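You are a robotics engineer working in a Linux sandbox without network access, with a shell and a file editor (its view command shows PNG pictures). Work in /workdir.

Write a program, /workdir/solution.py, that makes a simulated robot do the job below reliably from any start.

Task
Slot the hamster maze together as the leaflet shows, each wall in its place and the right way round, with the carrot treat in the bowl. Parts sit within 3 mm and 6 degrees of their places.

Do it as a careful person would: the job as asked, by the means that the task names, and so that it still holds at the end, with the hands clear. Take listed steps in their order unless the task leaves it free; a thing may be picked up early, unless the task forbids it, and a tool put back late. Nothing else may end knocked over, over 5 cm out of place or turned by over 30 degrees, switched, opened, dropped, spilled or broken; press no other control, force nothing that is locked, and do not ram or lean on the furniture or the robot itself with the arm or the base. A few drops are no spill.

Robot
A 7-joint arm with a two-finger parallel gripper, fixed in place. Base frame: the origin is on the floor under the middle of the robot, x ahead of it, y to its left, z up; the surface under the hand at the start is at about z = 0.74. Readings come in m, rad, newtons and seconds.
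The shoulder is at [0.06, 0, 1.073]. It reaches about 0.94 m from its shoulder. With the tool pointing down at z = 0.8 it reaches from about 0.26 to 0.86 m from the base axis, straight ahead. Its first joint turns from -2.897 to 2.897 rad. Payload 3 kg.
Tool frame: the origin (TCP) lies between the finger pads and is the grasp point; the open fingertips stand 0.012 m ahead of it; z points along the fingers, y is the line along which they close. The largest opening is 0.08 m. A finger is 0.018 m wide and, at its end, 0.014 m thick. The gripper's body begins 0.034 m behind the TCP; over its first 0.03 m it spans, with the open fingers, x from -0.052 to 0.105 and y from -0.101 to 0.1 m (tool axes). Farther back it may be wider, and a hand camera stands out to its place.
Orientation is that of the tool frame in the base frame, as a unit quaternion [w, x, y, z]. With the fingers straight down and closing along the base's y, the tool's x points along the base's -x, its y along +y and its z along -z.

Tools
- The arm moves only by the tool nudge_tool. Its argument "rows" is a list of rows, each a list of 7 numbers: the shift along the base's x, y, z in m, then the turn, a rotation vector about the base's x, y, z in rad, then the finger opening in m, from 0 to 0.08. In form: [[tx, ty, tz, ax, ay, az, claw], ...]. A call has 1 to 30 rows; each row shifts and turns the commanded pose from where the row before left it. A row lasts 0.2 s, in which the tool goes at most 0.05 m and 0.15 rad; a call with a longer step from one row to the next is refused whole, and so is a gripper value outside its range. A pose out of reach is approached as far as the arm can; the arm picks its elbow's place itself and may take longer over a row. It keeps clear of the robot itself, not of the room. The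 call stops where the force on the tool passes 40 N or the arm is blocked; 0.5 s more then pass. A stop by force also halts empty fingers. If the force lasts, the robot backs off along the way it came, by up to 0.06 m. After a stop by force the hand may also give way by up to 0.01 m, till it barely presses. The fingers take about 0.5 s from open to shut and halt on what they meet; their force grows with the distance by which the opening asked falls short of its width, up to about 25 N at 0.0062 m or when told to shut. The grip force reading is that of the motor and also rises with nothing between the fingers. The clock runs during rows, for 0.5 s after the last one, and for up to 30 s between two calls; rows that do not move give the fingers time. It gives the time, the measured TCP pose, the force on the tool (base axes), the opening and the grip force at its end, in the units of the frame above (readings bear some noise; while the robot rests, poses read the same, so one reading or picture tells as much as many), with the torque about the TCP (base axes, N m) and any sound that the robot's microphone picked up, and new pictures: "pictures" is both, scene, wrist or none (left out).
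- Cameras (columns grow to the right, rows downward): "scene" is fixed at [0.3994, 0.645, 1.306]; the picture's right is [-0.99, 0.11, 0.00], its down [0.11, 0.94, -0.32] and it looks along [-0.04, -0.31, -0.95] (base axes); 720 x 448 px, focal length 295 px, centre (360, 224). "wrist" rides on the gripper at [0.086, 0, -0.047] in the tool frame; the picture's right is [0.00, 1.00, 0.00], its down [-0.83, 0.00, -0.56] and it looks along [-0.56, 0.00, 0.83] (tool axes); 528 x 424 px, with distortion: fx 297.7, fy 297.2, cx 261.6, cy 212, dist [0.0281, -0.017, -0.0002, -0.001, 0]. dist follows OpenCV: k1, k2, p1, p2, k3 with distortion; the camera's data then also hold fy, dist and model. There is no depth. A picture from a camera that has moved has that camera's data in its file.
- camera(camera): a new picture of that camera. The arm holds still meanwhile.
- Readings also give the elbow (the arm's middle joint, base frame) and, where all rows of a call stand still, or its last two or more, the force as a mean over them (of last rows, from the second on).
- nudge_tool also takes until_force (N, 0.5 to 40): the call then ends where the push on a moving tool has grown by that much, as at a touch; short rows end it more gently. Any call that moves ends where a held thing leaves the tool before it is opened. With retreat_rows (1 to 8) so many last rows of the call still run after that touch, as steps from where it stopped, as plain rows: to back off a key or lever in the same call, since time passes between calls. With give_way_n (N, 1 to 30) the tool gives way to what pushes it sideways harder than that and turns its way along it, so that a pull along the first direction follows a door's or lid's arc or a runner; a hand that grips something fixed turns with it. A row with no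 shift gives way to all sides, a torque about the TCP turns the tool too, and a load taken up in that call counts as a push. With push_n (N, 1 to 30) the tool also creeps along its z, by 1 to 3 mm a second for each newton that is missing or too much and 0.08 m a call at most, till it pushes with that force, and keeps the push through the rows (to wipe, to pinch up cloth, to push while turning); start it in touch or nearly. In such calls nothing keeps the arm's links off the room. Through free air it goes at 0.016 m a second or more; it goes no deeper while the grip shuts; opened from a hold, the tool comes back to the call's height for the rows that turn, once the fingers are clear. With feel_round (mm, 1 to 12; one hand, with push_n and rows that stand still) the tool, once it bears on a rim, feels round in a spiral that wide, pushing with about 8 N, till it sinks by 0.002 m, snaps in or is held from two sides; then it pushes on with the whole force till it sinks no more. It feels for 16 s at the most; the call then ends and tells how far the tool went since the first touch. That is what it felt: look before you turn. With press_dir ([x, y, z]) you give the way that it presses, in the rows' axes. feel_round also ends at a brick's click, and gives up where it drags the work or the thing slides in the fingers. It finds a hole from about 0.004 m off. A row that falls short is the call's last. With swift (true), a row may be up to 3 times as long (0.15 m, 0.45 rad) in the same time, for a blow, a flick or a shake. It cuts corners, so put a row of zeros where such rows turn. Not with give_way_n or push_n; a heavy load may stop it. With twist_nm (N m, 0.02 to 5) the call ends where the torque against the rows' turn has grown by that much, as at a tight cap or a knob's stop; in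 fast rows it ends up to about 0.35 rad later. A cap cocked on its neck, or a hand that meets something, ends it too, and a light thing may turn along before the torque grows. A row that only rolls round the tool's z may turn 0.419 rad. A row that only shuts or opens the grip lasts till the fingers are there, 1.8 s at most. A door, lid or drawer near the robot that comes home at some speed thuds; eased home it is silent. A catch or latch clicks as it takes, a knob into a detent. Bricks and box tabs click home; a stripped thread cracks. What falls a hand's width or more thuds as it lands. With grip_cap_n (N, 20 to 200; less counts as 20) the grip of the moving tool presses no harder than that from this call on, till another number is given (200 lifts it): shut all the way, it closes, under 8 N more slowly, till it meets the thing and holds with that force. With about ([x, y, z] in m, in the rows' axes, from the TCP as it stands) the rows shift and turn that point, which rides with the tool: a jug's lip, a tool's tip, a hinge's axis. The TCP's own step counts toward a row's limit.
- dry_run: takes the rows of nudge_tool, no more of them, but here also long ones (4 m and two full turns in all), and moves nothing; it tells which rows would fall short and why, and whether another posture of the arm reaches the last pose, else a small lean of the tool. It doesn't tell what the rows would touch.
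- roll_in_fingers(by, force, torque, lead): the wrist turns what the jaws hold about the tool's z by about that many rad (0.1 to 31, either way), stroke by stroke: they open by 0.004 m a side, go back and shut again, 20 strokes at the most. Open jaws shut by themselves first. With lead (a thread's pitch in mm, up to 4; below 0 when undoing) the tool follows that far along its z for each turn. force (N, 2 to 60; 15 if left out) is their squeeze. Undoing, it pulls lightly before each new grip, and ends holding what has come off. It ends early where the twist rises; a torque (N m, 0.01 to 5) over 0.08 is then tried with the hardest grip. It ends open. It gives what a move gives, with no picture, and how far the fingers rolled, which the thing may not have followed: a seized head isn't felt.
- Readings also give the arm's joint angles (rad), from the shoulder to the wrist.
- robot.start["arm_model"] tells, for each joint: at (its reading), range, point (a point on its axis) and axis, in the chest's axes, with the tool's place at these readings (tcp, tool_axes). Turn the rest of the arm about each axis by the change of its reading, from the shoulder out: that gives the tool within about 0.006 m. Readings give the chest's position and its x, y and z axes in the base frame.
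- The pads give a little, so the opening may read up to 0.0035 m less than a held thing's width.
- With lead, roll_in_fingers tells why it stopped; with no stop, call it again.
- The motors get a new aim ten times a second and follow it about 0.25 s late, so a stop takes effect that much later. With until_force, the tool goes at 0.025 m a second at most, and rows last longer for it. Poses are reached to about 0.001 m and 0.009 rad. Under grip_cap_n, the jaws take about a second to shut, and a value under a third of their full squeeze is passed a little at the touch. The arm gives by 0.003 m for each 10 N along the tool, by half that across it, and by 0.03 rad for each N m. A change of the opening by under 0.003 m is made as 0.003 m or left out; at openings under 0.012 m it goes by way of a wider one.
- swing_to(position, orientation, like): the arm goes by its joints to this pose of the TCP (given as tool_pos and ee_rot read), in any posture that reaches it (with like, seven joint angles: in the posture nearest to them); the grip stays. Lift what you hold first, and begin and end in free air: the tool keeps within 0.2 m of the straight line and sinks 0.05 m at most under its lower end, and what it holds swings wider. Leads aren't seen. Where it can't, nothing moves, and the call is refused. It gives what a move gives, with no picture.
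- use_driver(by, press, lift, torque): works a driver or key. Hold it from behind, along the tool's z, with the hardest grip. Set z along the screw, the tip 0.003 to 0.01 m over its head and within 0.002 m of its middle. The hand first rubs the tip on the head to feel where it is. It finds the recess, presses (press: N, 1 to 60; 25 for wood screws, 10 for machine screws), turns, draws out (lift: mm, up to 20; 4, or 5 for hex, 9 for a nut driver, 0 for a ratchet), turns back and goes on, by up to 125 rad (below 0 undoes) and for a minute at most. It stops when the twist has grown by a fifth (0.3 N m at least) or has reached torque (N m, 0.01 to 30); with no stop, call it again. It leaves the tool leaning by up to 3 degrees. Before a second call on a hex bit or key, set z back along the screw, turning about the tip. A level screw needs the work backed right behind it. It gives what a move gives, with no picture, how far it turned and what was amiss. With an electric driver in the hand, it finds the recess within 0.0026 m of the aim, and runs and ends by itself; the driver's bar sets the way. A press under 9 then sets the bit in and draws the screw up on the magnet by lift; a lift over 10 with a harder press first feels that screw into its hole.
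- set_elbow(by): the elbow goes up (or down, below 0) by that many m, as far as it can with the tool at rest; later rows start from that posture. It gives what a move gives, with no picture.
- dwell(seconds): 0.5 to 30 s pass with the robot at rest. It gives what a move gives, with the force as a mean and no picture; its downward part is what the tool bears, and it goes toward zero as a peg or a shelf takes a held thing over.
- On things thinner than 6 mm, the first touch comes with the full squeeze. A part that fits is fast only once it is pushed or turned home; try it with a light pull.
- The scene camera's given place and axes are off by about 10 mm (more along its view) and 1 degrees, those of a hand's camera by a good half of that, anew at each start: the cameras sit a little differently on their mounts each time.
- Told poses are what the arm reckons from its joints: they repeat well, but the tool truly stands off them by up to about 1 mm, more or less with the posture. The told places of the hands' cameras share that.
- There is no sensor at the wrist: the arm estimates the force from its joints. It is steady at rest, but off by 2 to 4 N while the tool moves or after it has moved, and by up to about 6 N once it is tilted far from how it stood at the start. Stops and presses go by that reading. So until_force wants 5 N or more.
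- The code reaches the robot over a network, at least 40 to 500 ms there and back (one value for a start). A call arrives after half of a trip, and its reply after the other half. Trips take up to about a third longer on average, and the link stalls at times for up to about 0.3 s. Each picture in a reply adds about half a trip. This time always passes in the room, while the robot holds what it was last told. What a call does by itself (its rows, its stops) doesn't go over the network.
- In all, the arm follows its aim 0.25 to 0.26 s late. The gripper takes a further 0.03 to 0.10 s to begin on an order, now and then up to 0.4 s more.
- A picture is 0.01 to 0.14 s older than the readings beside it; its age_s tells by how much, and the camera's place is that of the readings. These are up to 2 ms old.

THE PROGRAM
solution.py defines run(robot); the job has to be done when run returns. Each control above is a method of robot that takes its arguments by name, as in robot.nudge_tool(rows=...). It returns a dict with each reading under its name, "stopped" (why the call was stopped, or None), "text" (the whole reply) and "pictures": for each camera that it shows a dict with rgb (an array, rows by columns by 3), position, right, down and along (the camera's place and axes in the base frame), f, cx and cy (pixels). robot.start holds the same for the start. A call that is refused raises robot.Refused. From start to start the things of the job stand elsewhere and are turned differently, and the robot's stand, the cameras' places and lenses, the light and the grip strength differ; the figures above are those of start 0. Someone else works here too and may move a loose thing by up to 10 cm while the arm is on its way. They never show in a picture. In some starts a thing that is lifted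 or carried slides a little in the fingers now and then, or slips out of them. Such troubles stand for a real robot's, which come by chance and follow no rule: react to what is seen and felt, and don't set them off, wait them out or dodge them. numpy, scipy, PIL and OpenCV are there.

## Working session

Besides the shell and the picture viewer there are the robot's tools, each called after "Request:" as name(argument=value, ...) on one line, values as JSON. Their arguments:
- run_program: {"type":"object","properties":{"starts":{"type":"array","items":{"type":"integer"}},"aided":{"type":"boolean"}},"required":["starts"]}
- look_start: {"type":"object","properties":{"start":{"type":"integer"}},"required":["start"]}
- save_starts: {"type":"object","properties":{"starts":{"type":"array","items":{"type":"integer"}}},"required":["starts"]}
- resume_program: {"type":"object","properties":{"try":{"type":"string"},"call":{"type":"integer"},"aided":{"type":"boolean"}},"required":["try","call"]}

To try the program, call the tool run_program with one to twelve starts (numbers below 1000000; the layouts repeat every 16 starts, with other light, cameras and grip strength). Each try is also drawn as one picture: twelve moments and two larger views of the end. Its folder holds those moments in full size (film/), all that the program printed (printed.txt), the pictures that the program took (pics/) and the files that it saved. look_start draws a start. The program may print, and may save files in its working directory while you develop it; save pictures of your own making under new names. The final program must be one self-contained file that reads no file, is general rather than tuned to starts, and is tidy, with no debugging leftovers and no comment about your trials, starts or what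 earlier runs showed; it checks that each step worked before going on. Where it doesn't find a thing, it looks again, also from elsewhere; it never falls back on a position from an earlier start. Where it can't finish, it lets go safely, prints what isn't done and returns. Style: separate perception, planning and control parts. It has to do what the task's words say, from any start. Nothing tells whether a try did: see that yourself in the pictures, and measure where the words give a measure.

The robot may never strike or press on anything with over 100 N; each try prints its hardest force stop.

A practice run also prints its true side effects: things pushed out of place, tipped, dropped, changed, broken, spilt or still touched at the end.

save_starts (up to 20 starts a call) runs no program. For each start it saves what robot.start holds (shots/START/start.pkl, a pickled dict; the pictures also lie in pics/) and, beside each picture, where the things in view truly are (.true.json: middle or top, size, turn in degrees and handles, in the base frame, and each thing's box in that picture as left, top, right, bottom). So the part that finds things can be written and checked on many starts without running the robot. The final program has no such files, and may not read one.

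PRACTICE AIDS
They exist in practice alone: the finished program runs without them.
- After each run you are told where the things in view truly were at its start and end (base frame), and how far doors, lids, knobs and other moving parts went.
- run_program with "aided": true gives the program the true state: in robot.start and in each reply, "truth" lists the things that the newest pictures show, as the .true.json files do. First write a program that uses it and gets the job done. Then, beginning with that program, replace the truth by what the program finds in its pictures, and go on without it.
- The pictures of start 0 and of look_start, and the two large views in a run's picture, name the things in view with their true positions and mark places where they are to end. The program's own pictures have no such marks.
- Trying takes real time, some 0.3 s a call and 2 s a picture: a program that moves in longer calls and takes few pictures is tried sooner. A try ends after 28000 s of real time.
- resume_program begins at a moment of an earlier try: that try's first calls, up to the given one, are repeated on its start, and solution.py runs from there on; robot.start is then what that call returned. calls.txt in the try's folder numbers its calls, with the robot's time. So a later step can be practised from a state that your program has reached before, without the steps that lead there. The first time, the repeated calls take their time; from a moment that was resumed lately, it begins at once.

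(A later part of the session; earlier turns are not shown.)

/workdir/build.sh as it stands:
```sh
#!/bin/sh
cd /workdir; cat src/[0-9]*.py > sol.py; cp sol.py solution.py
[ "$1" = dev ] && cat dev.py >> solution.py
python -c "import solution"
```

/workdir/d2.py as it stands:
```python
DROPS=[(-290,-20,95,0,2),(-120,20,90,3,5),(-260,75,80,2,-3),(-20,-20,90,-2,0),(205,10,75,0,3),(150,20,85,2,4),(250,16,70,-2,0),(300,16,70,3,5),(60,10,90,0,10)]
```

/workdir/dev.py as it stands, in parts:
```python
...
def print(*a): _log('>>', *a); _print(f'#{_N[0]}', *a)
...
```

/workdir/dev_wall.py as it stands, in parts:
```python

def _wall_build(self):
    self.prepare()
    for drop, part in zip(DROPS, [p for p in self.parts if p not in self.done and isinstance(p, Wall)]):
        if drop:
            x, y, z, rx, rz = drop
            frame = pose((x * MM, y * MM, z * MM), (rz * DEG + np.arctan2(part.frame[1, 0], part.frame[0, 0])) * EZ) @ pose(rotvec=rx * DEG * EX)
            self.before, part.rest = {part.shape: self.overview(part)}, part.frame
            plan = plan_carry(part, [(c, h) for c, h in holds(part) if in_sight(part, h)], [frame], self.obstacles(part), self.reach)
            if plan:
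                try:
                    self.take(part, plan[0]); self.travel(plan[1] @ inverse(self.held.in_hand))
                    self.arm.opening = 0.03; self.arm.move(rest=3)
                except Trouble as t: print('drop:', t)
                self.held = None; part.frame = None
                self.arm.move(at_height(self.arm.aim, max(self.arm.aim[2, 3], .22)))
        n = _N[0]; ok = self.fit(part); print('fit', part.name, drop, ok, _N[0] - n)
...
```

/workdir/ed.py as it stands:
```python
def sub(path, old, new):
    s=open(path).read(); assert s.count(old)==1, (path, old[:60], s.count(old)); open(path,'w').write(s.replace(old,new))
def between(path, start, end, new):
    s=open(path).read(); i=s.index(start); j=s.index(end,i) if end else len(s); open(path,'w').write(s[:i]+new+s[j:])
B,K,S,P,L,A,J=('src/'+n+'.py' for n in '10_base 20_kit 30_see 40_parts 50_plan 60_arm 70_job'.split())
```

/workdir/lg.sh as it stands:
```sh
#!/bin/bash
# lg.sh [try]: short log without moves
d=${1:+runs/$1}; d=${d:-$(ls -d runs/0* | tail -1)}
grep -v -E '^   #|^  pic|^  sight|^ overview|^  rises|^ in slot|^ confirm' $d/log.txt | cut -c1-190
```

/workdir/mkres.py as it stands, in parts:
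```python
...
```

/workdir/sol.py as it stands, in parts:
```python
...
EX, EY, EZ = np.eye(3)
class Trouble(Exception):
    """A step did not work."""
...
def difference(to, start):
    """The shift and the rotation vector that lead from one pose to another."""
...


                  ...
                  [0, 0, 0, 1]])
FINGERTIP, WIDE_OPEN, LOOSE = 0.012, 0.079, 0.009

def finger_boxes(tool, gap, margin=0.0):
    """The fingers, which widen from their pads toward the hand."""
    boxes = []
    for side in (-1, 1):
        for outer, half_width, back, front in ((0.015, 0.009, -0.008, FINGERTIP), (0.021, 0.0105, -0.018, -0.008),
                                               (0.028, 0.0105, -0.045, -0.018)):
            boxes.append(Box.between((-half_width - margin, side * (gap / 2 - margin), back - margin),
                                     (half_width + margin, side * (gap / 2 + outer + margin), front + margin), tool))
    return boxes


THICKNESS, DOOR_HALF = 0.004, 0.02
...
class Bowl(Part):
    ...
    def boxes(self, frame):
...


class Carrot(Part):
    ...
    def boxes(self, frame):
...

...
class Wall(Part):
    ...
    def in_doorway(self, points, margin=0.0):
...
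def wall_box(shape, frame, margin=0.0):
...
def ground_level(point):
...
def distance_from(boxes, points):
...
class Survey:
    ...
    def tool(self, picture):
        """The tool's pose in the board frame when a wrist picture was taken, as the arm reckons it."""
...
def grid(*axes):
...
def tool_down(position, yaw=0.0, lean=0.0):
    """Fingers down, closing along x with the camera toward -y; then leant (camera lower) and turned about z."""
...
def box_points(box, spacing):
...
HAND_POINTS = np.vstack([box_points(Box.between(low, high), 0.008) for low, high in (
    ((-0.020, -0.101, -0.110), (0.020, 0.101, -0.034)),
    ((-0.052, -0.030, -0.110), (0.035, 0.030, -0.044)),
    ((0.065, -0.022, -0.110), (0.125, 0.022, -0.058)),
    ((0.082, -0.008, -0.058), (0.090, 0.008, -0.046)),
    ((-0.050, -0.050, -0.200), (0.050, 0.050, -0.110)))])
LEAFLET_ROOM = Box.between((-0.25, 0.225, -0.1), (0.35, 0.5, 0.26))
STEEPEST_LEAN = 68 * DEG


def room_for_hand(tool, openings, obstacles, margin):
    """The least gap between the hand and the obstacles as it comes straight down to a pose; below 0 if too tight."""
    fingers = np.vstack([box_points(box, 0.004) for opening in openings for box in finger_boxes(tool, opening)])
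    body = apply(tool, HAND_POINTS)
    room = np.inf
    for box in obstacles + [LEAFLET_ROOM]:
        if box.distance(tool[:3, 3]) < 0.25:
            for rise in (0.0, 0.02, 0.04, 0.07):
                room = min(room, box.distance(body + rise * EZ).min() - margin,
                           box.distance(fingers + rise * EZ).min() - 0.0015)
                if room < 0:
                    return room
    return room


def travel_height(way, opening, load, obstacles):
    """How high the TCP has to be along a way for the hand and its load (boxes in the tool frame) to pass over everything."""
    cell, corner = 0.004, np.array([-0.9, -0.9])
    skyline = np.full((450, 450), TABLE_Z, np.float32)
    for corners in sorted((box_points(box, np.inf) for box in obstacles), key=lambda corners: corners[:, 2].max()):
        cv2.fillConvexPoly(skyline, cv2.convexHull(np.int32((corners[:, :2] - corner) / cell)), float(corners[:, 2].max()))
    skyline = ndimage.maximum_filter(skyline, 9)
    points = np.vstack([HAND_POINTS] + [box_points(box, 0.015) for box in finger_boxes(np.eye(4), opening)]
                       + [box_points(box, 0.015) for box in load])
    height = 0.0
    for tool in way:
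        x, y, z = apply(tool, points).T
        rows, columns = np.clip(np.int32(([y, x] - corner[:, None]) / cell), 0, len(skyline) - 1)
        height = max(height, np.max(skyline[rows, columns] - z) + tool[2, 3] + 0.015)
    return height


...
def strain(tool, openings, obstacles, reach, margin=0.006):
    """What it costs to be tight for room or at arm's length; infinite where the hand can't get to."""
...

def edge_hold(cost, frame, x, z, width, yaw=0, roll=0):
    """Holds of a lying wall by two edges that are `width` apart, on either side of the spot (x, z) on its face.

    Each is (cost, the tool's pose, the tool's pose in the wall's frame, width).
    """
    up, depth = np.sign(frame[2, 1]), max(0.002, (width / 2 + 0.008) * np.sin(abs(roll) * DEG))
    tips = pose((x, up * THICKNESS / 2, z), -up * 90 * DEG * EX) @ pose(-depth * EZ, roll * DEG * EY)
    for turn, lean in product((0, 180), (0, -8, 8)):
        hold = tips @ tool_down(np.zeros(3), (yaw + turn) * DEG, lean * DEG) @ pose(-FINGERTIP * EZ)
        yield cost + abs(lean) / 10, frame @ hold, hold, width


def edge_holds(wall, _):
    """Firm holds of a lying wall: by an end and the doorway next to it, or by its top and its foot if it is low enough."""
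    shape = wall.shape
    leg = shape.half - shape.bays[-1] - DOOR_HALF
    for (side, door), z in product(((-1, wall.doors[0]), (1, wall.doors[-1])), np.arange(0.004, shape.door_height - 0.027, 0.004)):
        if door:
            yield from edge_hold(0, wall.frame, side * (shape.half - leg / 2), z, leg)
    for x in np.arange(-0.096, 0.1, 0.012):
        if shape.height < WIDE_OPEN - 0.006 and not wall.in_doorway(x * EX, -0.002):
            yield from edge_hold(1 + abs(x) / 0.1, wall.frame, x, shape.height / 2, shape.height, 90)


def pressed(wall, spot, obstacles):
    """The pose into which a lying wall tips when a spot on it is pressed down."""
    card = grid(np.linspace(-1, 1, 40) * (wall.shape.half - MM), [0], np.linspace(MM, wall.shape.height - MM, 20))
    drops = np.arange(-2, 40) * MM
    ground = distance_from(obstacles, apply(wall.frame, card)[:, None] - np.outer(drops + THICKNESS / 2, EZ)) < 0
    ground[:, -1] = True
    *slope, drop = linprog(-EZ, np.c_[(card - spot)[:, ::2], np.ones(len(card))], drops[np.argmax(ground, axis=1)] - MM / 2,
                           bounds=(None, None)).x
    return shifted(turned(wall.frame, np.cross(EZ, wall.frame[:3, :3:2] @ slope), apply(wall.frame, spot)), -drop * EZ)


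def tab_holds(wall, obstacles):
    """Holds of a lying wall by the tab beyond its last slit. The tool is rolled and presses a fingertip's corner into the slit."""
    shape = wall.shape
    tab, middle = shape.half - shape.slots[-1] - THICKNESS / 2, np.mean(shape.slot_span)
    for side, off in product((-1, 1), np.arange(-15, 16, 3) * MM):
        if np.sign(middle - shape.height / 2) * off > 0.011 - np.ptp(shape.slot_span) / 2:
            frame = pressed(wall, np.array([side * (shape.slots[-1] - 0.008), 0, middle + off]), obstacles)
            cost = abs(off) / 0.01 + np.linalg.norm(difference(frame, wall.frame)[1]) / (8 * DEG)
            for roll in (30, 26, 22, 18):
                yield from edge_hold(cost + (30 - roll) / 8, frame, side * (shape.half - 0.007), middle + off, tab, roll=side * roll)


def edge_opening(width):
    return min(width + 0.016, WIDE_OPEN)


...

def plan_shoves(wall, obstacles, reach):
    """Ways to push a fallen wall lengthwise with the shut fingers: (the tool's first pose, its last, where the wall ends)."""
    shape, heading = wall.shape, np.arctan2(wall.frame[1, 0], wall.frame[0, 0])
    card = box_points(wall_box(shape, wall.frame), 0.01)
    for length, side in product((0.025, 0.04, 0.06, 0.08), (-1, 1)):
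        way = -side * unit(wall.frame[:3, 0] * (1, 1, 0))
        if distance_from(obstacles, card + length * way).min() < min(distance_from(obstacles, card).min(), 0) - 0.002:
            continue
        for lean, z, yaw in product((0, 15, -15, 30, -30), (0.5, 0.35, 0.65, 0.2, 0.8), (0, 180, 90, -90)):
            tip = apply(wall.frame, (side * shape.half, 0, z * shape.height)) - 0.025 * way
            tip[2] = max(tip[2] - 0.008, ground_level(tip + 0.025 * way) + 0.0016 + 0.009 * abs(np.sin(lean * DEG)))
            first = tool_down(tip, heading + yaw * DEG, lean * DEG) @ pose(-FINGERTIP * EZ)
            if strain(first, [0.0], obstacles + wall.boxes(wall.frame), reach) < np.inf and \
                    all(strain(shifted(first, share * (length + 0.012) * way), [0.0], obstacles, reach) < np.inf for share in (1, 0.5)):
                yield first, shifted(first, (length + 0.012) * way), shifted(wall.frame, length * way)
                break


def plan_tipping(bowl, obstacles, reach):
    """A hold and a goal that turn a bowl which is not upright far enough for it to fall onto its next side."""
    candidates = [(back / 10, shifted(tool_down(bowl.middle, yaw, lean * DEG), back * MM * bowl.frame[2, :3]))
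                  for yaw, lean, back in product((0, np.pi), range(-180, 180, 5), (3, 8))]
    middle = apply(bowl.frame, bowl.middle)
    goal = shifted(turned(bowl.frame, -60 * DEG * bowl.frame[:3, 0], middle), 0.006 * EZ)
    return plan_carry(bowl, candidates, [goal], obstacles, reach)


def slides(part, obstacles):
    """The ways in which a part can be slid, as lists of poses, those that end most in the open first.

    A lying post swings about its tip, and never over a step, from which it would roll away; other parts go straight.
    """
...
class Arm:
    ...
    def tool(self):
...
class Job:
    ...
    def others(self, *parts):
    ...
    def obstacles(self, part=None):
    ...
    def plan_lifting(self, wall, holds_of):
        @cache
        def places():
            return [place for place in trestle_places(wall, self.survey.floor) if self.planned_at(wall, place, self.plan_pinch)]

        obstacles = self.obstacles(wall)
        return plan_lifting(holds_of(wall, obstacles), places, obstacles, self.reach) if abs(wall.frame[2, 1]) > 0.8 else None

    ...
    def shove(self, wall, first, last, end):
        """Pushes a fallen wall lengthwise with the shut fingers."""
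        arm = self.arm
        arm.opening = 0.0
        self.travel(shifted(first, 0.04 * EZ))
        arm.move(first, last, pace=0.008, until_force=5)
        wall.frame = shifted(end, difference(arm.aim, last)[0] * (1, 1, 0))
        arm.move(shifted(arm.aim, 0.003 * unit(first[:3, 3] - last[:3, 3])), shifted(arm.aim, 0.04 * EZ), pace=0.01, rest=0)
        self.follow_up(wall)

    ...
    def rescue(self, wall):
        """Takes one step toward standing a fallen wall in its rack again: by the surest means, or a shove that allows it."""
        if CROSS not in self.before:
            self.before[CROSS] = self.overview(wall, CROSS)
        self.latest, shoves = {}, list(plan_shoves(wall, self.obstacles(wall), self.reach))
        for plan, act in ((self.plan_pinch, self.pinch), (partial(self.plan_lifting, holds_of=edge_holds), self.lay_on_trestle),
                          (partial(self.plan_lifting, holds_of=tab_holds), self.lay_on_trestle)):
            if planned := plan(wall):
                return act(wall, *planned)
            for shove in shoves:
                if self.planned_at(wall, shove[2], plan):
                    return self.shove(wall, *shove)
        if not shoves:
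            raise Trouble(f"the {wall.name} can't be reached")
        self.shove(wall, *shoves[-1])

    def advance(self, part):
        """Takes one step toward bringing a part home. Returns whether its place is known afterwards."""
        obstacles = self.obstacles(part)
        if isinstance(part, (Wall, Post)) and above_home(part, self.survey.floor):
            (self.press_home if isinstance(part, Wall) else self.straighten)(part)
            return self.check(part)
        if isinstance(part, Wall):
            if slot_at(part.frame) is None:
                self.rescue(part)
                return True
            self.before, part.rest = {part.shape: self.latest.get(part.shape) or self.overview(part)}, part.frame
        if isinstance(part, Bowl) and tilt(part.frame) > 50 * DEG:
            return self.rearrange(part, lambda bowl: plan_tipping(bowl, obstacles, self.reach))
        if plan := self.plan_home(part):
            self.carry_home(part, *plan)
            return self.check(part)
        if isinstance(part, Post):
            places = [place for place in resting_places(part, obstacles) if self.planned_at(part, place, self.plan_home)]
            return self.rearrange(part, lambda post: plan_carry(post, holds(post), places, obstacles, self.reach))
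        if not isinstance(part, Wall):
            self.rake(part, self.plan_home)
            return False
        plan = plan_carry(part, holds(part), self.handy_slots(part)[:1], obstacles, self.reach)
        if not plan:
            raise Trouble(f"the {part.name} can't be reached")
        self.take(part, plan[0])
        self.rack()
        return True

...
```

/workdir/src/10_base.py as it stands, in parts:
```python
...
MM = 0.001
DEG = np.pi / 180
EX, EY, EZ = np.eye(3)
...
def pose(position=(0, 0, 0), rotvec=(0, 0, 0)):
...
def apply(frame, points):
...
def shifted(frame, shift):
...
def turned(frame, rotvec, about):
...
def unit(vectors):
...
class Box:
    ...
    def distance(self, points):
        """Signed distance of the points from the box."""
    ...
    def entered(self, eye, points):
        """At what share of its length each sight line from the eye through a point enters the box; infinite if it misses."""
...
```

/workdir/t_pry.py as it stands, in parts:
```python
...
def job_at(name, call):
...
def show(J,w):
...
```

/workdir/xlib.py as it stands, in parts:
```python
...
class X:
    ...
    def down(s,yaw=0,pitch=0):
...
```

```bash
cd /workdir; cat > e.py <<'EOF'
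from ed import *
between(L, 'def room_for_hand(', 'def travel_height', '''@cache
def finger_points(opening):
    return np.vstack([box_points(box, 0.004) for box in finger_boxes(np.eye(4), opening)])


def room_for_hand(tool, openings, obstacles, margin):
    """The least gap between the hand and the obstacles as it comes straight down to a pose; below 0 if too tight."""
    fingers = np.vstack([finger_points(opening) for opening in openings])
    points = apply(tool, np.vstack([HAND_POINTS, fingers]))
    margins = np.repeat([margin, 0.0015], [len(HAND_POINTS), len(fingers)])
    near, room = [box for box in obstacles + [LEAFLET_ROOM] if box.distance(tool[:3, 3]) < 0.25], np.inf
    for (rise, step), box in product(((0.0, 17), (0.0, 1), (0.02, 1), (0.04, 1), (0.07, 1)), near):
        room = min(room, np.min(box.distance(points[::step] + rise * EZ) - margins[::step]))
        if room < 0:
            break
    return room


''')
between(L, 'def pressed(', 'def tab_holds', '''def lying(frame):
    return abs(frame[2, 1]) > 0.8


def pressed(shape, frame, spot, obstacles):
    """The pose into which a lying wall tips when a spot on it is pressed down."""
    card = grid(np.linspace(MM - shape.half, shape.half - MM, 54), [0], np.linspace(MM, shape.height - MM, 21))
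    under, sky = apply(frame, card) - THICKNESS / 2 * EZ, 100.0
    drops = (np.array([box.entered(sky * EZ, under) for box in obstacles]) - 1) * sky
    drops = np.where(drops > -THICKNESS, drops, np.inf).min(axis=0).clip(max=0.1)
    *slope, drop = linprog(-EZ, np.c_[(card - spot)[:, ::2], np.ones(len(card))], drops, bounds=(None, None)).x
    return shifted(turned(frame, np.cross(EZ, frame[:3, :3:2] @ slope), apply(frame, spot)), -drop * EZ)


''')
sub(L, 'frame = pressed(wall, np.array([side * (shape.slots[-1] - 0.008), 0, middle + off]), obstacles)', 'frame = pressed(shape, wall.frame, (side * (shape.slots[-1] - 0.008), 0, middle + off), obstacles)')
between(L, 'def plan_shoves(', 'def plan_tipping', '''def plan_shoves(wall, obstacles, reach):
    """Ways to push a fallen wall with the shut fingers, the shortest first: (the tool's first pose, its last, where the wall ends).

    A wall that leans is only pushed lengthwise.
    """
    shape, frame, found = wall.shape, wall.frame, []
    card = box_points(wall_box(shape, frame), 0.01)
    least = min(distance_from(obstacles, card).min(), 0) - 0.0012
    halves = np.array([shape.half * EX, shape.height / 2 * EZ])
    for (out, across), side in product((halves, halves[::-1]) if lying(frame) else (halves,), (-1, 1)):
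        way = -side * unit(frame[:3, :3] @ out * (1, 1, 0))
        firsts = []
        for lean, share, yaw in product((0, 15, -15, 30, -30), (0, 0.3, -0.3, 0.6, -0.6), (0, 180, 90, -90)):
            spot = wall.middle + side * out + share * across
            tip = apply(frame, spot) - 0.022 * way
            tip[2] = max(tip[2] - 0.008, ground_level(tip + 0.022 * way) + 0.0016 + 0.009 * abs(np.sin(lean * DEG)))
            first = tool_down(tip, np.arctan2(way[1], way[0]) + yaw * DEG, lean * DEG) @ pose(-FINGERTIP * EZ)
            if not wall.in_doorway(spot) and strain(first, [0.0], obstacles + wall.boxes(frame), reach) < np.inf:
                firsts.append(first)
        for length in np.arange(1, 12) * 0.012:
            firsts = [first for first in firsts if strain(shifted(first, (length + 0.01) * way), [0.0], obstacles, reach) < np.inf]
            end = shifted(frame, length * way)
            end = pressed(shape, end, wall.middle, obstacles) if lying(frame) else end
            falls = (apply(frame, wall.middle) - apply(end, wall.middle))[2] > 0.02
            if not firsts or falls or distance_from(obstacles, card + length * way).min() < least:
                break
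            found.append((length, firsts[0], shifted(firsts[0], (length + 0.01) * way), end))
    return [shove for _, *shove in sorted(found, key=lambda item: item[0])]


''')
sub(L, '''def edge_opening(width):
    return min(width + 0.016, WIDE_OPEN)''', '''def edge_opening(width):
    return min(width + 0.012, WIDE_OPEN)''')
sub(J, 'if abs(wall.frame[2, 1]) > 0.8 else None', 'if lying(wall.frame) else None')
sub(J, 'list(plan_shoves(wall, self.obstacles(wall), self.reach))', 'plan_shoves(wall, self.obstacles(wall), self.reach)')
sub(J, '"""Pushes a fallen wall lengthwise with the shut fingers."""', '"""Pushes a fallen wall along with the shut fingers."""')
EOF
python e.py; ./build.sh; cat > t_x.py <<'EOF'
from t_pry import *
J=job_at('040_start28',180); w=next(p for p in J.parts if p not in J.done)
def at(c,yaw,roll): return pose(np.array(c)*MM,Rotation.from_euler('xyz',(roll,0,yaw),degrees=True).as_rotvec())@pose(-w.middle)
for c,yaw,roll in (((-115,-31,2),6,90),((-195,-36,2),4.5,90),((-275.3,-40.6,.8),4.3,88),((-305.8,-34.2,0),0.6,90)):
    w.frame=at(c,yaw,roll); t=time.time(); print(c,show(J,w),round(time.time()-t))
EOF
python t_x.py; python t_pry.py
```

```text
(-115, -31, 2) SHOVE [-131.  -14.   -1.] -> SHOVE [-131.  -15.    6.] -> SHOVE [36.  4.  1.] 54
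(-195, -36, 2) SHOVE [-132.  -10.   -2.] -> SHOVE [-72.  -7.  10.] -> SHOVE [48.  3.  1.] 54
(-275.3, -40.6, 0.8) SHOVE [-120.  -11.   12.] -> SHOVE [ 48.   5. -11.] -> SHOVE [60.  4. -1.] 50
(-305.8, -34.2, 0) SHOVE [24.  0. -0.] -> the brown long wall can't be reached 8
brown cross wall [187.  28.   3.] SHOVE [ 0. 12. -4.] -> LIFT hold[ 98. -12.  35.] width 70 tilt 8 to [-118.   11.   72.] 30.1
green long wall [-314.   53.    0.] LIFT hold[-122.  -12.   20.] width 23 tilt 0 to [275. -62.  56.] 7.3
blue long wall [-291.   -6.   23.] SHOVE [12.  0.  0.] -> PINCH hold[133.   0.  62.] lean 15 roll 24 8.4
SHOVE [-12.  -0.   0.] -> PINCH hold[-133.    0.   62.] lean -0 roll 5
SHOVE [12.  0.  0.] -> PINCH hold[133.   0.  62.] lean -0 roll 5
```

```bash
cd /workdir; cat > e.py <<'EOF'
from ed import *
between(L, 'def edge_hold(', 'def edge_holds', '''def edge_hold(cost, frame, x, z, width, yaw=0, roll=0, leans=(0, 8)):
    """Holds of a lying wall by two edges that are `width` apart, on either side of the spot (x, z) on its face.

    Each is (cost, the tool's pose, the tool's pose in the wall's frame, width).
    """
    up, depth = np.sign(frame[2, 1]), max(0.002, (width / 2 + 0.008) * np.sin(abs(roll) * DEG))
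    tips = pose((x, up * THICKNESS / 2, z), -up * 90 * DEG * EX) @ pose(-depth * EZ, roll * DEG * EY)
    for turn, lean in product((0, 180), np.unique(np.outer((-1, 1), leans))):
        corner = np.sign(lean) * FINGER_HALF * (abs(lean) > 15)
        hold = tips @ tool_down(np.zeros(3), (yaw + turn) * DEG, lean * DEG) @ pose((-corner, 0, -FINGERTIP))
        yield cost + abs(abs(lean) - leans[0]) / 10, frame @ hold, hold, width


''')
between(L, 'def tab_holds(', 'def edge_opening', '''def slit_holds(wall, obstacles):
    """Holds of a lying wall for which the tool is tilted, so that one fingertip's edge can be pressed into a slit.

    The other finger goes on the wall's end next to the slit, or on the long edge across from the slit's mouth.
    """
    shape, (low, high) = wall.shape, wall.shape.slot_span
    inward = 1 if low == 0 else -1
    bottom, edge = (high, shape.height) if low == 0 else (low, 0.0)
    for slot in shape.slots:
        frame = pressed(shape, wall.frame, (slot, 0, bottom - inward * 0.013), obstacles)
        cost = np.linalg.norm(difference(frame, wall.frame)[1]) / (8 * DEG)
        if abs(slot) < 0.07:
            yield from edge_hold(cost + abs(slot) / 0.04, frame, slot, (bottom + edge) / 2, abs(edge - bottom), 90, leans=(35, 28))
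            continue
        tab, side = shape.half - abs(slot) - THICKNESS / 2, np.sign(slot)
        for z in bottom - inward * np.arange(0.012, high - low, 0.003):
            frame = pressed(shape, wall.frame, (slot - side * 0.008, 0, z), obstacles)
            cost = abs(z - (low + high) / 2) / 0.01 + np.linalg.norm(difference(frame, wall.frame)[1]) / (8 * DEG)
            for roll in (30, 26, 22, 18):
                yield from edge_hold(cost + (30 - roll) / 8, frame, side * (shape.half - 0.007), z, tab, roll=side * roll)


''')
sub(K, 'FINGERTIP, WIDE_OPEN, LOOSE = 0.012, 0.079, 0.009', 'FINGERTIP, FINGER_HALF, WIDE_OPEN, LOOSE = 0.012, 0.009, 0.079, 0.009')
sub(K, '((0.015, 0.009, -0.008', '((0.015, FINGER_HALF, -0.008')
sub(J, 'holds_of=tab_holds', 'holds_of=slit_holds')
between(J, '''        if not shoves:
            raise Trouble(f"the {wall.name} can't be reached")
        self.shove(wall, *shoves[-1])''', '    def advance', '''        others = self.others(wall)
        shoves = [shove for shove in shoves if openness(wall, shove[2], others) > openness(wall, wall.frame, others) + 0.005]
        if not shoves:
            raise Trouble(f"the {wall.name} can't be reached")
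        self.shove(wall, *max(shoves, key=lambda shove: openness(wall, shove[2], others)))

''')
sub(L, 'def plan_tipping', '''def openness(wall, frame, others):
    """How far from the other parts the freest stretch of a wall is."""
    return distance_from(others, apply(frame, wall.middle + np.outer(wall.shape.slots, EX))).max()


def plan_tipping''')
EOF
python e.py; ./build.sh; python - <<'EOF'
from sol import *
for lean in (35,-35):
    h=tool_down(np.zeros(3),0,lean*DEG)@pose((-np.sign(lean)*.009,0,-FINGERTIP)); print(apply(h,[(.009,0,.012),(-.009,0,.012)])*1000)
EOF
timeout 550 python t_x.py
```

```text
[[ 0.          0.          0.        ]
 [ 0.         14.7447368  10.32437585]]
[[  0.         -14.7447368   10.32437585]
 [  0.           0.           0.        ]]
(-115, -31, 2) the brown long wall can't be reached 23
(-195, -36, 2) SHOVE [-108.   -8.   -2.] -> LIFT hold[130.   9.  54.] width 11 tilt 18 to [275. -62.  56.] 28
(-275.3, -40.6, 0.8) SHOVE [-96.  -9.  13.] -> LIFT hold[-60.  15.  21.] width 42 tilt 35 to [275. -62.  56.] 30
(-305.8, -34.2, 0) the brown long wall can't be reached 7
```

```bash
cd /workdir; cat > e.py <<'EOF'
from ed import *
between(L, '        firsts = []\n', '            end = shifted(frame, length * way)', '''        touches = []
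        for lean, share, yaw in product(np.array([0, 15, -15, 30, -30]) * DEG, (0, 0.3, -0.3, 0.6, -0.6), (0, 180, 90, -90)):
            spot = wall.middle + side * out + share * across
            tip = apply(frame, spot)
            tip[2] = max(tip[2] - 0.006, ground_level(tip) + 0.0016 + FINGER_HALF * abs(np.sin(lean)))
            tip -= (FINGER_HALF if yaw % 180 else 0.014) * way
            tool = tool_down(tip, np.arctan2(way[1], way[0]) + yaw * DEG, lean) @ pose(-FINGERTIP * EZ)
            if not wall.in_doorway(spot) and strain(shifted(tool, -RUN_UP * way), [0.0], obstacles + wall.boxes(frame), reach) < np.inf:
                touches.append(tool)
        for length in np.arange(1, 12) * 0.012:
            touches = [tool for tool in touches if strain(shifted(tool, length * way), [0.0], obstacles, reach) < np.inf]
''')
sub(L, 'if not firsts or falls', 'if not touches or falls')
sub(L, 'found.append((length, firsts[0], shifted(firsts[0], (length + 0.01) * way), end))', 'found.append((length, shifted(touches[0], -RUN_UP * way), shifted(touches[0], length * way), end))')
sub(L, 'STEEPEST_LEAN = 68 * DEG', 'STEEPEST_LEAN, RUN_UP = 68 * DEG, 0.006')
EOF
python e.py; ./build.sh; timeout 550 python t_x.py
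```

```text
(-115, -31, 2) the brown long wall can't be reached 25
(-195, -36, 2) SHOVE [-108.   -8.   -2.] -> LIFT hold[130.   9.  54.] width 11 tilt 18 to [275. -62.  56.] 30
(-275.3, -40.6, 0.8) SHOVE [-96.  -9.  13.] -> LIFT hold[-60.  15.  21.] width 42 tilt 35 to [275. -62.  56.] 33
(-305.8, -34.2, 0) the brown long wall can't be reached 7
```

```bash
cd /workdir; cat > t_y.py <<'EOF'
from t_pry import *
J=job_at('040_start28',180); w=next(p for p in J.parts if p not in J.done)
def at(c,yaw,roll): return pose(np.array(c)*MM,Rotation.from_euler('xyz',(roll,0,yaw),degrees=True).as_rotvec())@pose(-w.middle)
for c,yaw,roll in (((-115,-31,2),6,90),((-305.8,-34.2,0),0.6,90)):
    w.frame=at(c,yaw,roll); ob=J.obstacles(w)
    sh=plan_shoves(w,ob,J.reach); print(c,[tuple(((apply(s[2],w.middle)-apply(w.frame,w.middle))*1000).round().astype(int).tolist()) for s in sh])
w.frame=at((-115,-91,2),0,90); C=list(slit_holds(w,ob))
for h in C:
    if h[3]>.03: print((h[2][:3,3]*1000).round(), round(room_for_hand(h[1],(edge_opening(h[3]),h[3]),ob,.002)*1000,1),end='; ')
EOF
python t_y.py
```

```text
(-115, -31, 2) [(-12, -1, 0), (-24, -3, 0), (-36, -4, 0), (-48, -5, 0), (-60, -6, 0), (-72, -8, -1), (-84, -9, -1), (-95, -10, -1), (-107, -11, -1), (-119, -13, -1), (-131, -14, -1)]
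(-305.8, -34.2, 0) [(12, 0, 0), (24, 0, 0)]
[-60.  15.  21.] -0.5; [-58.  15.  21.] -0.5; [-62.  15.  21.] -1.8; [-60.  15.  21.] -1.4; [-60.  15.  21.] -1.4; [-62.  15.  21.] -0.6; [-58.  15.  21.] -0.5; [-60.  15.  21.] -4.1; [ 0. 15. 21.] -0.5; [ 2. 15. 21.] 0.5; [-2. 15. 21.] 0.5; [-0. 15. 21.] -4.9; [-0. 15. 21.] 0.5; [-2. 15. 21.] 0.5; [ 2. 15. 21.] 0.5; [ 0. 15. 21.] -0.2; [60. 15. 21.] 0.5; [62. 15. 21.] 0.5; [58. 15. 21.] -8.0; [60. 15. 21.] -4.9; [60. 15. 21.] 0.5; [58. 15. 21.] 0.5; [62. 15. 21.] 0.5; [60. 15. 21.] -0.2; 
```

```bash
cd /workdir; echo 'DROPS=[(-75,-35,12,20,0),(-300,-20,20,-25,3),(-200,0,90,3,20)]' > d2.py; python mkres.py 013_start28 92 dev_wall.py d2.py
```

```text
before [27, 28]
013_start28 [1, 1, 1, 0, 0, 0, 0, 0, 0, 0, 0, 0, 0]
```

Request:
resume_program(try="013_start28", call=92, aided=true)

```text
refused: try: one of 029_start123, 030_start123, 031_start123, 032_start123, 033_start123, 034_start123, 035_start123, 036_start28, 037_start121, 038_start121, 039_start123, 040_start28
```

```bash
cd /workdir; ./lg.sh
```

```text
 take c[-302.7  -39.    25. ] yaw 0.0 roll 0.0 pitch -0.0 hold [40.  0. 62.] lean -0 TRUE c[-302.9  -40.    24.8] yaw 0 tilt 0 z[-16.  66.]
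== blue long wall (call 80)
 search pic4 c[-291.6   -7.    20.7] yaw 0.5 roll -23.2 pitch -1.7
 locate pic6 0.57 c[-290.    -6.8   22.3] yaw 1.3 roll -17.7 pitch 0.1
 found pic6 c[-290.    -6.8   22.3] yaw 1.3 roll -17.7 pitch 0.1 TRUE c[-289.6   -6.7   22.8] yaw 1 tilt 19 z[-16.  63.]
 pinch c[-290.    -6.8   22.3] yaw 1.3 roll -17.7 pitch 0.1 TRUE c[-289.6   -6.7   22.8] yaw 1 tilt 19 z[-16.  63.] hold[133.   0.  62.] roll 6
 rack
 take c[-303.9  -39.    25. ] yaw 0.0 roll 0.0 pitch -0.0 hold [40.  0. 62.] lean -0 TRUE c[-303.6  -37.8   24.8] yaw 0 tilt 0 z[-16.  66.]
>> fit blue long wall (-290, -20, 95, 0, 2) True 61
 take c[-302.8   61.    25. ] yaw 0.0 roll 0.0 pitch -0.0 hold [ 0.  0. 62.] lean -0 TRUE c[-303.1   61.9   24.8] yaw 0 tilt 0 z[-16.  66.]
== brown long wall (call 154)
 search pic28 c[-106.9  -36.7   19.4] yaw -170.3 roll 83.2 pitch -8.2
 locate pic30 0.48 c[-115.4  -32.6   12.4] yaw -173.2 roll -105.8 pitch -1.7
 found pic30 c[-115.4  -32.6   12.4] yaw -173.2 roll -105.8 pitch -1.7 TRUE c[-114.8  -31.1    2. ] yaw 6 tilt 90 z[0. 4.]
 shove c[-115.4  -32.6   12.4] yaw -173.2 roll -105.8 pitch -1.7 to c[-194.9  -42.1   12.4] yaw -173.2 roll -105.8 pitch -1.7 tool [ 42.7 -25.7  13.6] [ 134.6 -119.5    0. ]
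 locate pic34 0.67 c[-195.3  -36.1    4. ] yaw 4.5 roll 86.9 pitch -0.7
 shove c[-195.3  -36.1    4. ] yaw 4.5 roll 86.9 pitch -0.7 to c[-275.1  -42.3    4. ] yaw 4.5 roll 86.9 pitch -0.7 tool [-37.8 -23.8  13.6] [ 132.1 -122.2    0. ]
 locate pic36 0.68 c[-275.5  -41.2    3.6] yaw -175.7 roll -85.4 pitch 0.2
>> brown long wall: the brown long wall can't be reached
 search pic38 c[-271.3  -35.4    5.1] yaw -176.0 roll 90.1 pitch -3.7
 locate pic40 0.70 c[-275.6  -41.1    3.5] yaw 4.3 roll 85.5 pitch -0.1
 found pic40 c[-275.6  -41.1    3.5] yaw 4.3 roll 85.5 pitch -0.1 TRUE c[-275.3  -40.6    0.8] yaw 4 tilt 88 z[-3.  4.]
>> brown long wall: the brown long wall can't be reached
 search pic42 c[-271.5  -39.5   13. ] yaw 1.1 roll -87.8 pitch -0.3
 locate pic44 0.69 c[-275.5  -41.1    3.6] yaw 4.2 roll 85.4 pitch -0.3
 found pic44 c[-275.5  -41.1    3.6] yaw 4.2 roll 85.4 pitch -0.3 TRUE c[-275.3  -40.6    0.8] yaw 4 tilt 88 z[-3.  4.]
>> brown long wall: the brown long wall can't be reached
 search pic46 c[-271.   -38.9   13. ] yaw 2.6 roll 89.6 pitch 0.5
 locate pic48 0.70 c[-275.5  -41.1    3.6] yaw 4.2 roll 85.4 pitch -0.2
 found pic48 c[-275.5  -41.1    3.6] yaw 4.2 roll 85.4 pitch -0.2 TRUE c[-275.3  -40.6    0.8] yaw 4 tilt 88 z[-3.  4.]
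>> brown long wall: the brown long wall can't be reached
 search pic50 c[-271.   -39.1   12.3] yaw -178.3 roll -87.3 pitch -0.1
 locate pic52 0.70 c[-275.5  -41.1    3.5] yaw 4.2 roll 85.4 pitch -0.2
 found pic52 c[-275.5  -41.1    3.5] yaw 4.2 roll 85.4 pitch -0.2 TRUE c[-275.3  -40.6    0.8] yaw 4 tilt 88 z[-3.  4.]
>> brown long wall: the brown long wall can't be reached
 search pic54 c[-273.1  -33.3    6.1] yaw 5.3 roll -93.2 pitch 2.9
 locate pic56 0.66 c[-275.5  -40.7    1.3] yaw -175.7 roll -87.6 pitch 0.2
 found pic56 c[-275.5  -40.7    1.3] yaw -175.7 roll -87.6 pitch 0.2 TRUE c[-275.3  -40.6    0.8] yaw 4 tilt 88 z[-3.  4.]
 shove c[-275.5  -40.7    1.3] yaw -175.7 roll -87.6 pitch 0.2 to c[-215.7  -36.2    1.3] yaw -175.7 roll -87.6 pitch 0.2 tool [-432.2  -64.8    5.4] [ 132.  -122.4    0. ]
 locate pic58 0.45 c[-281.7  -40.7    2.7] yaw -175.5 roll -87.1 pitch 0.5
 shove c[-281.7  -40.7    2.7] yaw -175.5 roll -87.1 pitch 0.5 to c[-221.9  -36.     2.7] yaw -175.5 roll -87.1 pitch 0.5 tool [-438.2  -65.3    6.1] [ 132.2 -122.2    0. ]
 locate pic60 0.49 c[-285.9  -41.3    3.8] yaw 4.6 roll 87.1 pitch -0.1
 shove c[-285.9  -41.3    3.8] yaw 4.6 roll 87.1 pitch -0.1 to c[-260.9  -39.3    3.8] yaw 4.6 roll 87.1 pitch -0.1 tool [-442.4  -66.2    8.2] [ 132.3 -122.1    0. ]
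 locate pic62 0.37 c[-254.6  -38.6    3.1] yaw 4.6 roll -92.8 pitch -0.3
 locate pic64 0.33 c[-257.   -38.5    2.3] yaw 4.6 roll -92.6 pitch -0.4
>> brown long wall: the brown long wall is not where it was put
 search pic66 c[-220.6  -35.9    9.7] yaw -176.5 roll 85.5 pitch -3.1
 locate pic68 0.70 c[-226.3  -36.4    3.5] yaw 4.5 roll 87.0 pitch -0.6
 found pic68 c[-226.3  -36.4    3.5] yaw 4.5 roll 87.0 pitch -0.6 TRUE c[-226.5  -35.6    0.9] yaw 4 tilt 90 z[-2.  4.]
 shove c[-226.3  -36.4    3.5] yaw 4.5 roll 87.0 pitch -0.6 to c[-306.1  -42.7    3.5] yaw 4.5 roll 87.0 pitch -0.6 tool [-66.9 -48.6  13.6] [ 132.1 -122.2    0. ]
 locate pic70 0.72 c[-305.8  -34.2   -0.2] yaw -179.4 roll -90.1 pitch -0.2
 shove c[-305.8  -34.2   -0.2] yaw -179.4 roll -90.1 pitch -0.2 to c[-280.8  -33.9   -0.2] yaw -179.4 roll -90.1 pitch -0.2 tool [-463.5  -60.4    4.1] [ 127.9 -126.6    0. ]
 locate pic72 0.70 c[-280.7  -33.9    2.5] yaw 1.1 roll 87.1 pitch 0.1
>> fit brown long wall (-120, 20, 90, 3, 5) False 127
>> Not in place: brown long wall, green long wall, yellow long wall, white cross wall, red cross wall, brown cross wall, brown cross wall, pink cross wall, red post, green post.
```

```bash
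cd /workdir; cat > lg.sh <<'EOF'
#!/bin/bash
# lg.sh [try]: short log without moves
d=${1:+runs/$1}; d=${d:-$(ls -d runs/[01]* | tail -1)}
grep -v -E '^   #|^  pic|^  sight|^ overview|^  rises|^ in slot|^ confirm|^ search|^>> fit|^>> Not|^ take' $d/log.txt | sed -E 's/\.[0-9]+([] ])/\1/g; s/ +/ /g; s/ pitch -?0//g' | cut -c1-150
EOF
python mkres.py 040_start28 141 dev_wall.py d2.py
```

```text
before [15, 16]
040_start28 [1, 1, 1, 0, 0, 0, 0, 0, 0, 0, 0, 0, 0]
```

Request:
resume_program(try="040_start28", call=141, aided=true)

```text
start 28: the program ran to its end; ended at 1033 s after 330 calls; force stops 1, the hardest at 40 N; side effects: maze marker1 on the floor; picture: runs/041_start28/film.png
truly, at the start (base frame, m): green long wall middle [0.353, 0.602, 0.79], turned -45.0 degrees; yellow long wall middle [0.424, 0.672, 0.79], turned -45.0 degrees; blue long wall middle [0.317, 0.566, 0.79], turned -45.0 degrees; brown long wall middle [0.388, 0.637, 0.79], turned -45.0 degrees; brown cross wall middle [0.733, 0.228, 0.784], turned -45.0 degrees; red cross wall middle [0.797, 0.165, 0.784], turned -45.0 degrees; white cross wall middle [0.701, 0.26, 0.784], turned -45.0 degrees; pink cross wall middle [0.765, 0.197, 0.784], turned -45.0 degrees; brown cross wall middle [0.829, 0.133, 0.784], turned -45.0 degrees; green marker post middle [0.228, 0.557, 0.809], turned -45.0 degrees; red marker post middle [0.27, 0.515, 0.809], turned -45.0 degrees; treat bowl middle [0.329, 0.421, 0.762], turned -71.0 degrees; carrot treat middle [0.537, 0.176, 0.756], turned 49.0 degrees; maze floor middle [0.559, 0.38, 0.757], turned -45.0 degrees; hamster maze work board middle [0.535, 0.384, 0.752], turned -45.0 degrees
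truly, at the end (base frame, m): green long wall middle [0.5, 0.318, 0.794], turned -43.0 degrees; yellow long wall middle [0.54, 0.362, 0.794], turned -43.0 degrees; blue long wall middle [0.582, 0.407, 0.794], turned -43.0 degrees; brown long wall middle [0.621, 0.449, 0.794], turned 137.0 degrees; brown cross wall middle [0.733, 0.228, 0.784], turned -45.0 degrees; red cross wall middle [0.794, 0.162, 0.784], turned -45.0 degrees; white cross wall middle [0.702, 0.26, 0.784], turned -45.0 degrees; pink cross wall middle [0.764, 0.196, 0.784], turned -45.0 degrees; brown cross wall middle [0.829, 0.133, 0.784], turned -45.0 degrees; green marker post middle [0.228, 0.558, 0.809], turned -45.0 degrees; treat bowl middle [0.586, 0.279, 0.766], turned -69.0 degrees; carrot treat middle [0.585, 0.279, 0.765], turned 43.0 degrees; hamster maze work board middle [0.536, 0.384, 0.752], turned -45.0 degrees; maze floor middle [0.553, 0.376, 0.757], turned -43.0 degrees; leaflet middle [0.772, 0.631, 0.873], turned -48.0 degrees
#236 fit brown long wall (-75, -35, 12, 20, 0) True 82
#312 green long wall: the green long wall is not in the fingers
#344 fit green long wall (-300, -20, 20, -25, 3) True 96
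#396 yellow long wall: the yellow long wall is not in the fingers
#471 fit yellow long wall (-200, 0, 90, 3, 20) True 115
#471 Not in place: white cross wall, red cross wall, brown cross wall, brown cross wall, pink cross wall, red post, green post.
calls [94, 108, 115] pics 99 real 1197
```

```bash
cd /workdir; ./lg.sh
```

```text
== brown long wall (call 154)
 locate pic6 0 c[-75 -82. 2] yaw -179 roll -90.0
 found pic6 c[-75 -82. 2] yaw -179 roll -90 TRUE c[-75 -80 2. ] yaw 0 tilt 90 z[0. 4.]
 shove c[-75 -82. 2] yaw -179 roll -90 to c[-75 -94. 2. ] yaw -179 roll -90 tool [-75 -26. 13] [ 127 -127 0. ]
 locate pic10 0 c[-75 -94 2] yaw -179 roll -90.0
 trestle [-74 -74 17. ] [-171 -0 -54] hold[ -0 -15. 21. ] width 42 tilt 35 to c[275. -62. 56.] yaw 180 roll -90.0
 locate pic13 0 c[275 -61 56. ] yaw -179 roll -90.1
 pinch c[275 -61 56. ] yaw -179 roll -90 TRUE c[275 -60. 56] yaw 0 tilt 90 z[54. 58.] hold[-30. 0. 62.] roll 54
 rack
== green long wall (call 248)
 locate pic35 0 c[-301 14 0] yaw 0 roll -89.0
 found pic35 c[-301 14 0] yaw 0 roll -89 TRUE c[-301 15 -0] yaw 1 tilt 90 z[-2. 2.]
 trestle [-422 -24 11] [-125 -127 -0] hold[-121 -12. 4. ] width 23 tilt 0 to c[275. -62. 56.] yaw 180 roll -90.0
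 locate pic40 0 c[273 -63 56. ] yaw 179 roll -90.1
 pinch c[273 -63 56. ] yaw 179 roll -90 TRUE c[273 -62 56] yaw 180 tilt 90 z[54. 58.] hold[-30. 0. 62.] roll 54
 rack
>> green long wall: the green long wall is not in the fingers
 found pic53 c[-303 11. 25. ] yaw 0 roll 0 TRUE c[-303 11 24] yaw 0 tilt 2 z[-16. 66.]
== yellow long wall (call 356)
 locate pic67 0 c[-190 -45 2] yaw 11 roll 90.0
 found pic67 c[-190 -45 2] yaw 11 roll 90 TRUE c[-190 -44 1] yaw 11 tilt 90 z[0. 4.]
 shove c[-190 -45 2] yaw 11 roll 90 to c[-185 -69 1] yaw 11 roll 89 tool [-168 20 6] [-170 -16 -45]
 locate pic71 0 c[-188 -49 2] yaw 9 roll 90.0
 shove c[-188 -49 2] yaw 9 roll 90 to c[-186 -61 1] yaw 9 roll 89 tool [-165 16 6] [-170 -14 -45]
 locate pic73 0 c[-187 -52. 2. ] yaw 8 roll 90.1
 shove c[-187 -52. 2. ] yaw 8 roll 90 to c[-185 -63 1] yaw 8 roll 89 tool [-162 13 6] [-171 -12 -45]
 locate pic75 0 c[-185 -55 2] yaw 6 roll 90.0
 trestle [-67 -20 14. ] [-134 119 0] hold[121 12. 20. ] width 23 tilt 0 to c[275. -62. 56.] yaw 0 roll 90.0
>> yellow long wall: the yellow long wall is not in the fingers
 floor moved [-1 -7 0. ] [0. 0. 2]
 locate pic80 0 c[-185 -55 1] yaw 6 roll 90.1
 found pic80 c[-185 -55 1] yaw 6 roll 90 TRUE c[-186 -54 1] yaw 6 tilt 90 z[0. 4.]
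 trestle [-187 -35 16] [-169 -9 -54] hold[ 0 15. 21. ] width 42 tilt 35 to c[275. -62. 56.] yaw 0 roll 90.0
 locate pic83 0 c[275 -61 55] yaw -0 roll 90.1
 pinch c[275 -61 55] yaw -0 roll 90 TRUE c[276 -60 56] yaw 0 tilt 90 z[54. 58.] hold[30. 0. 62.] roll 54
 rack
```

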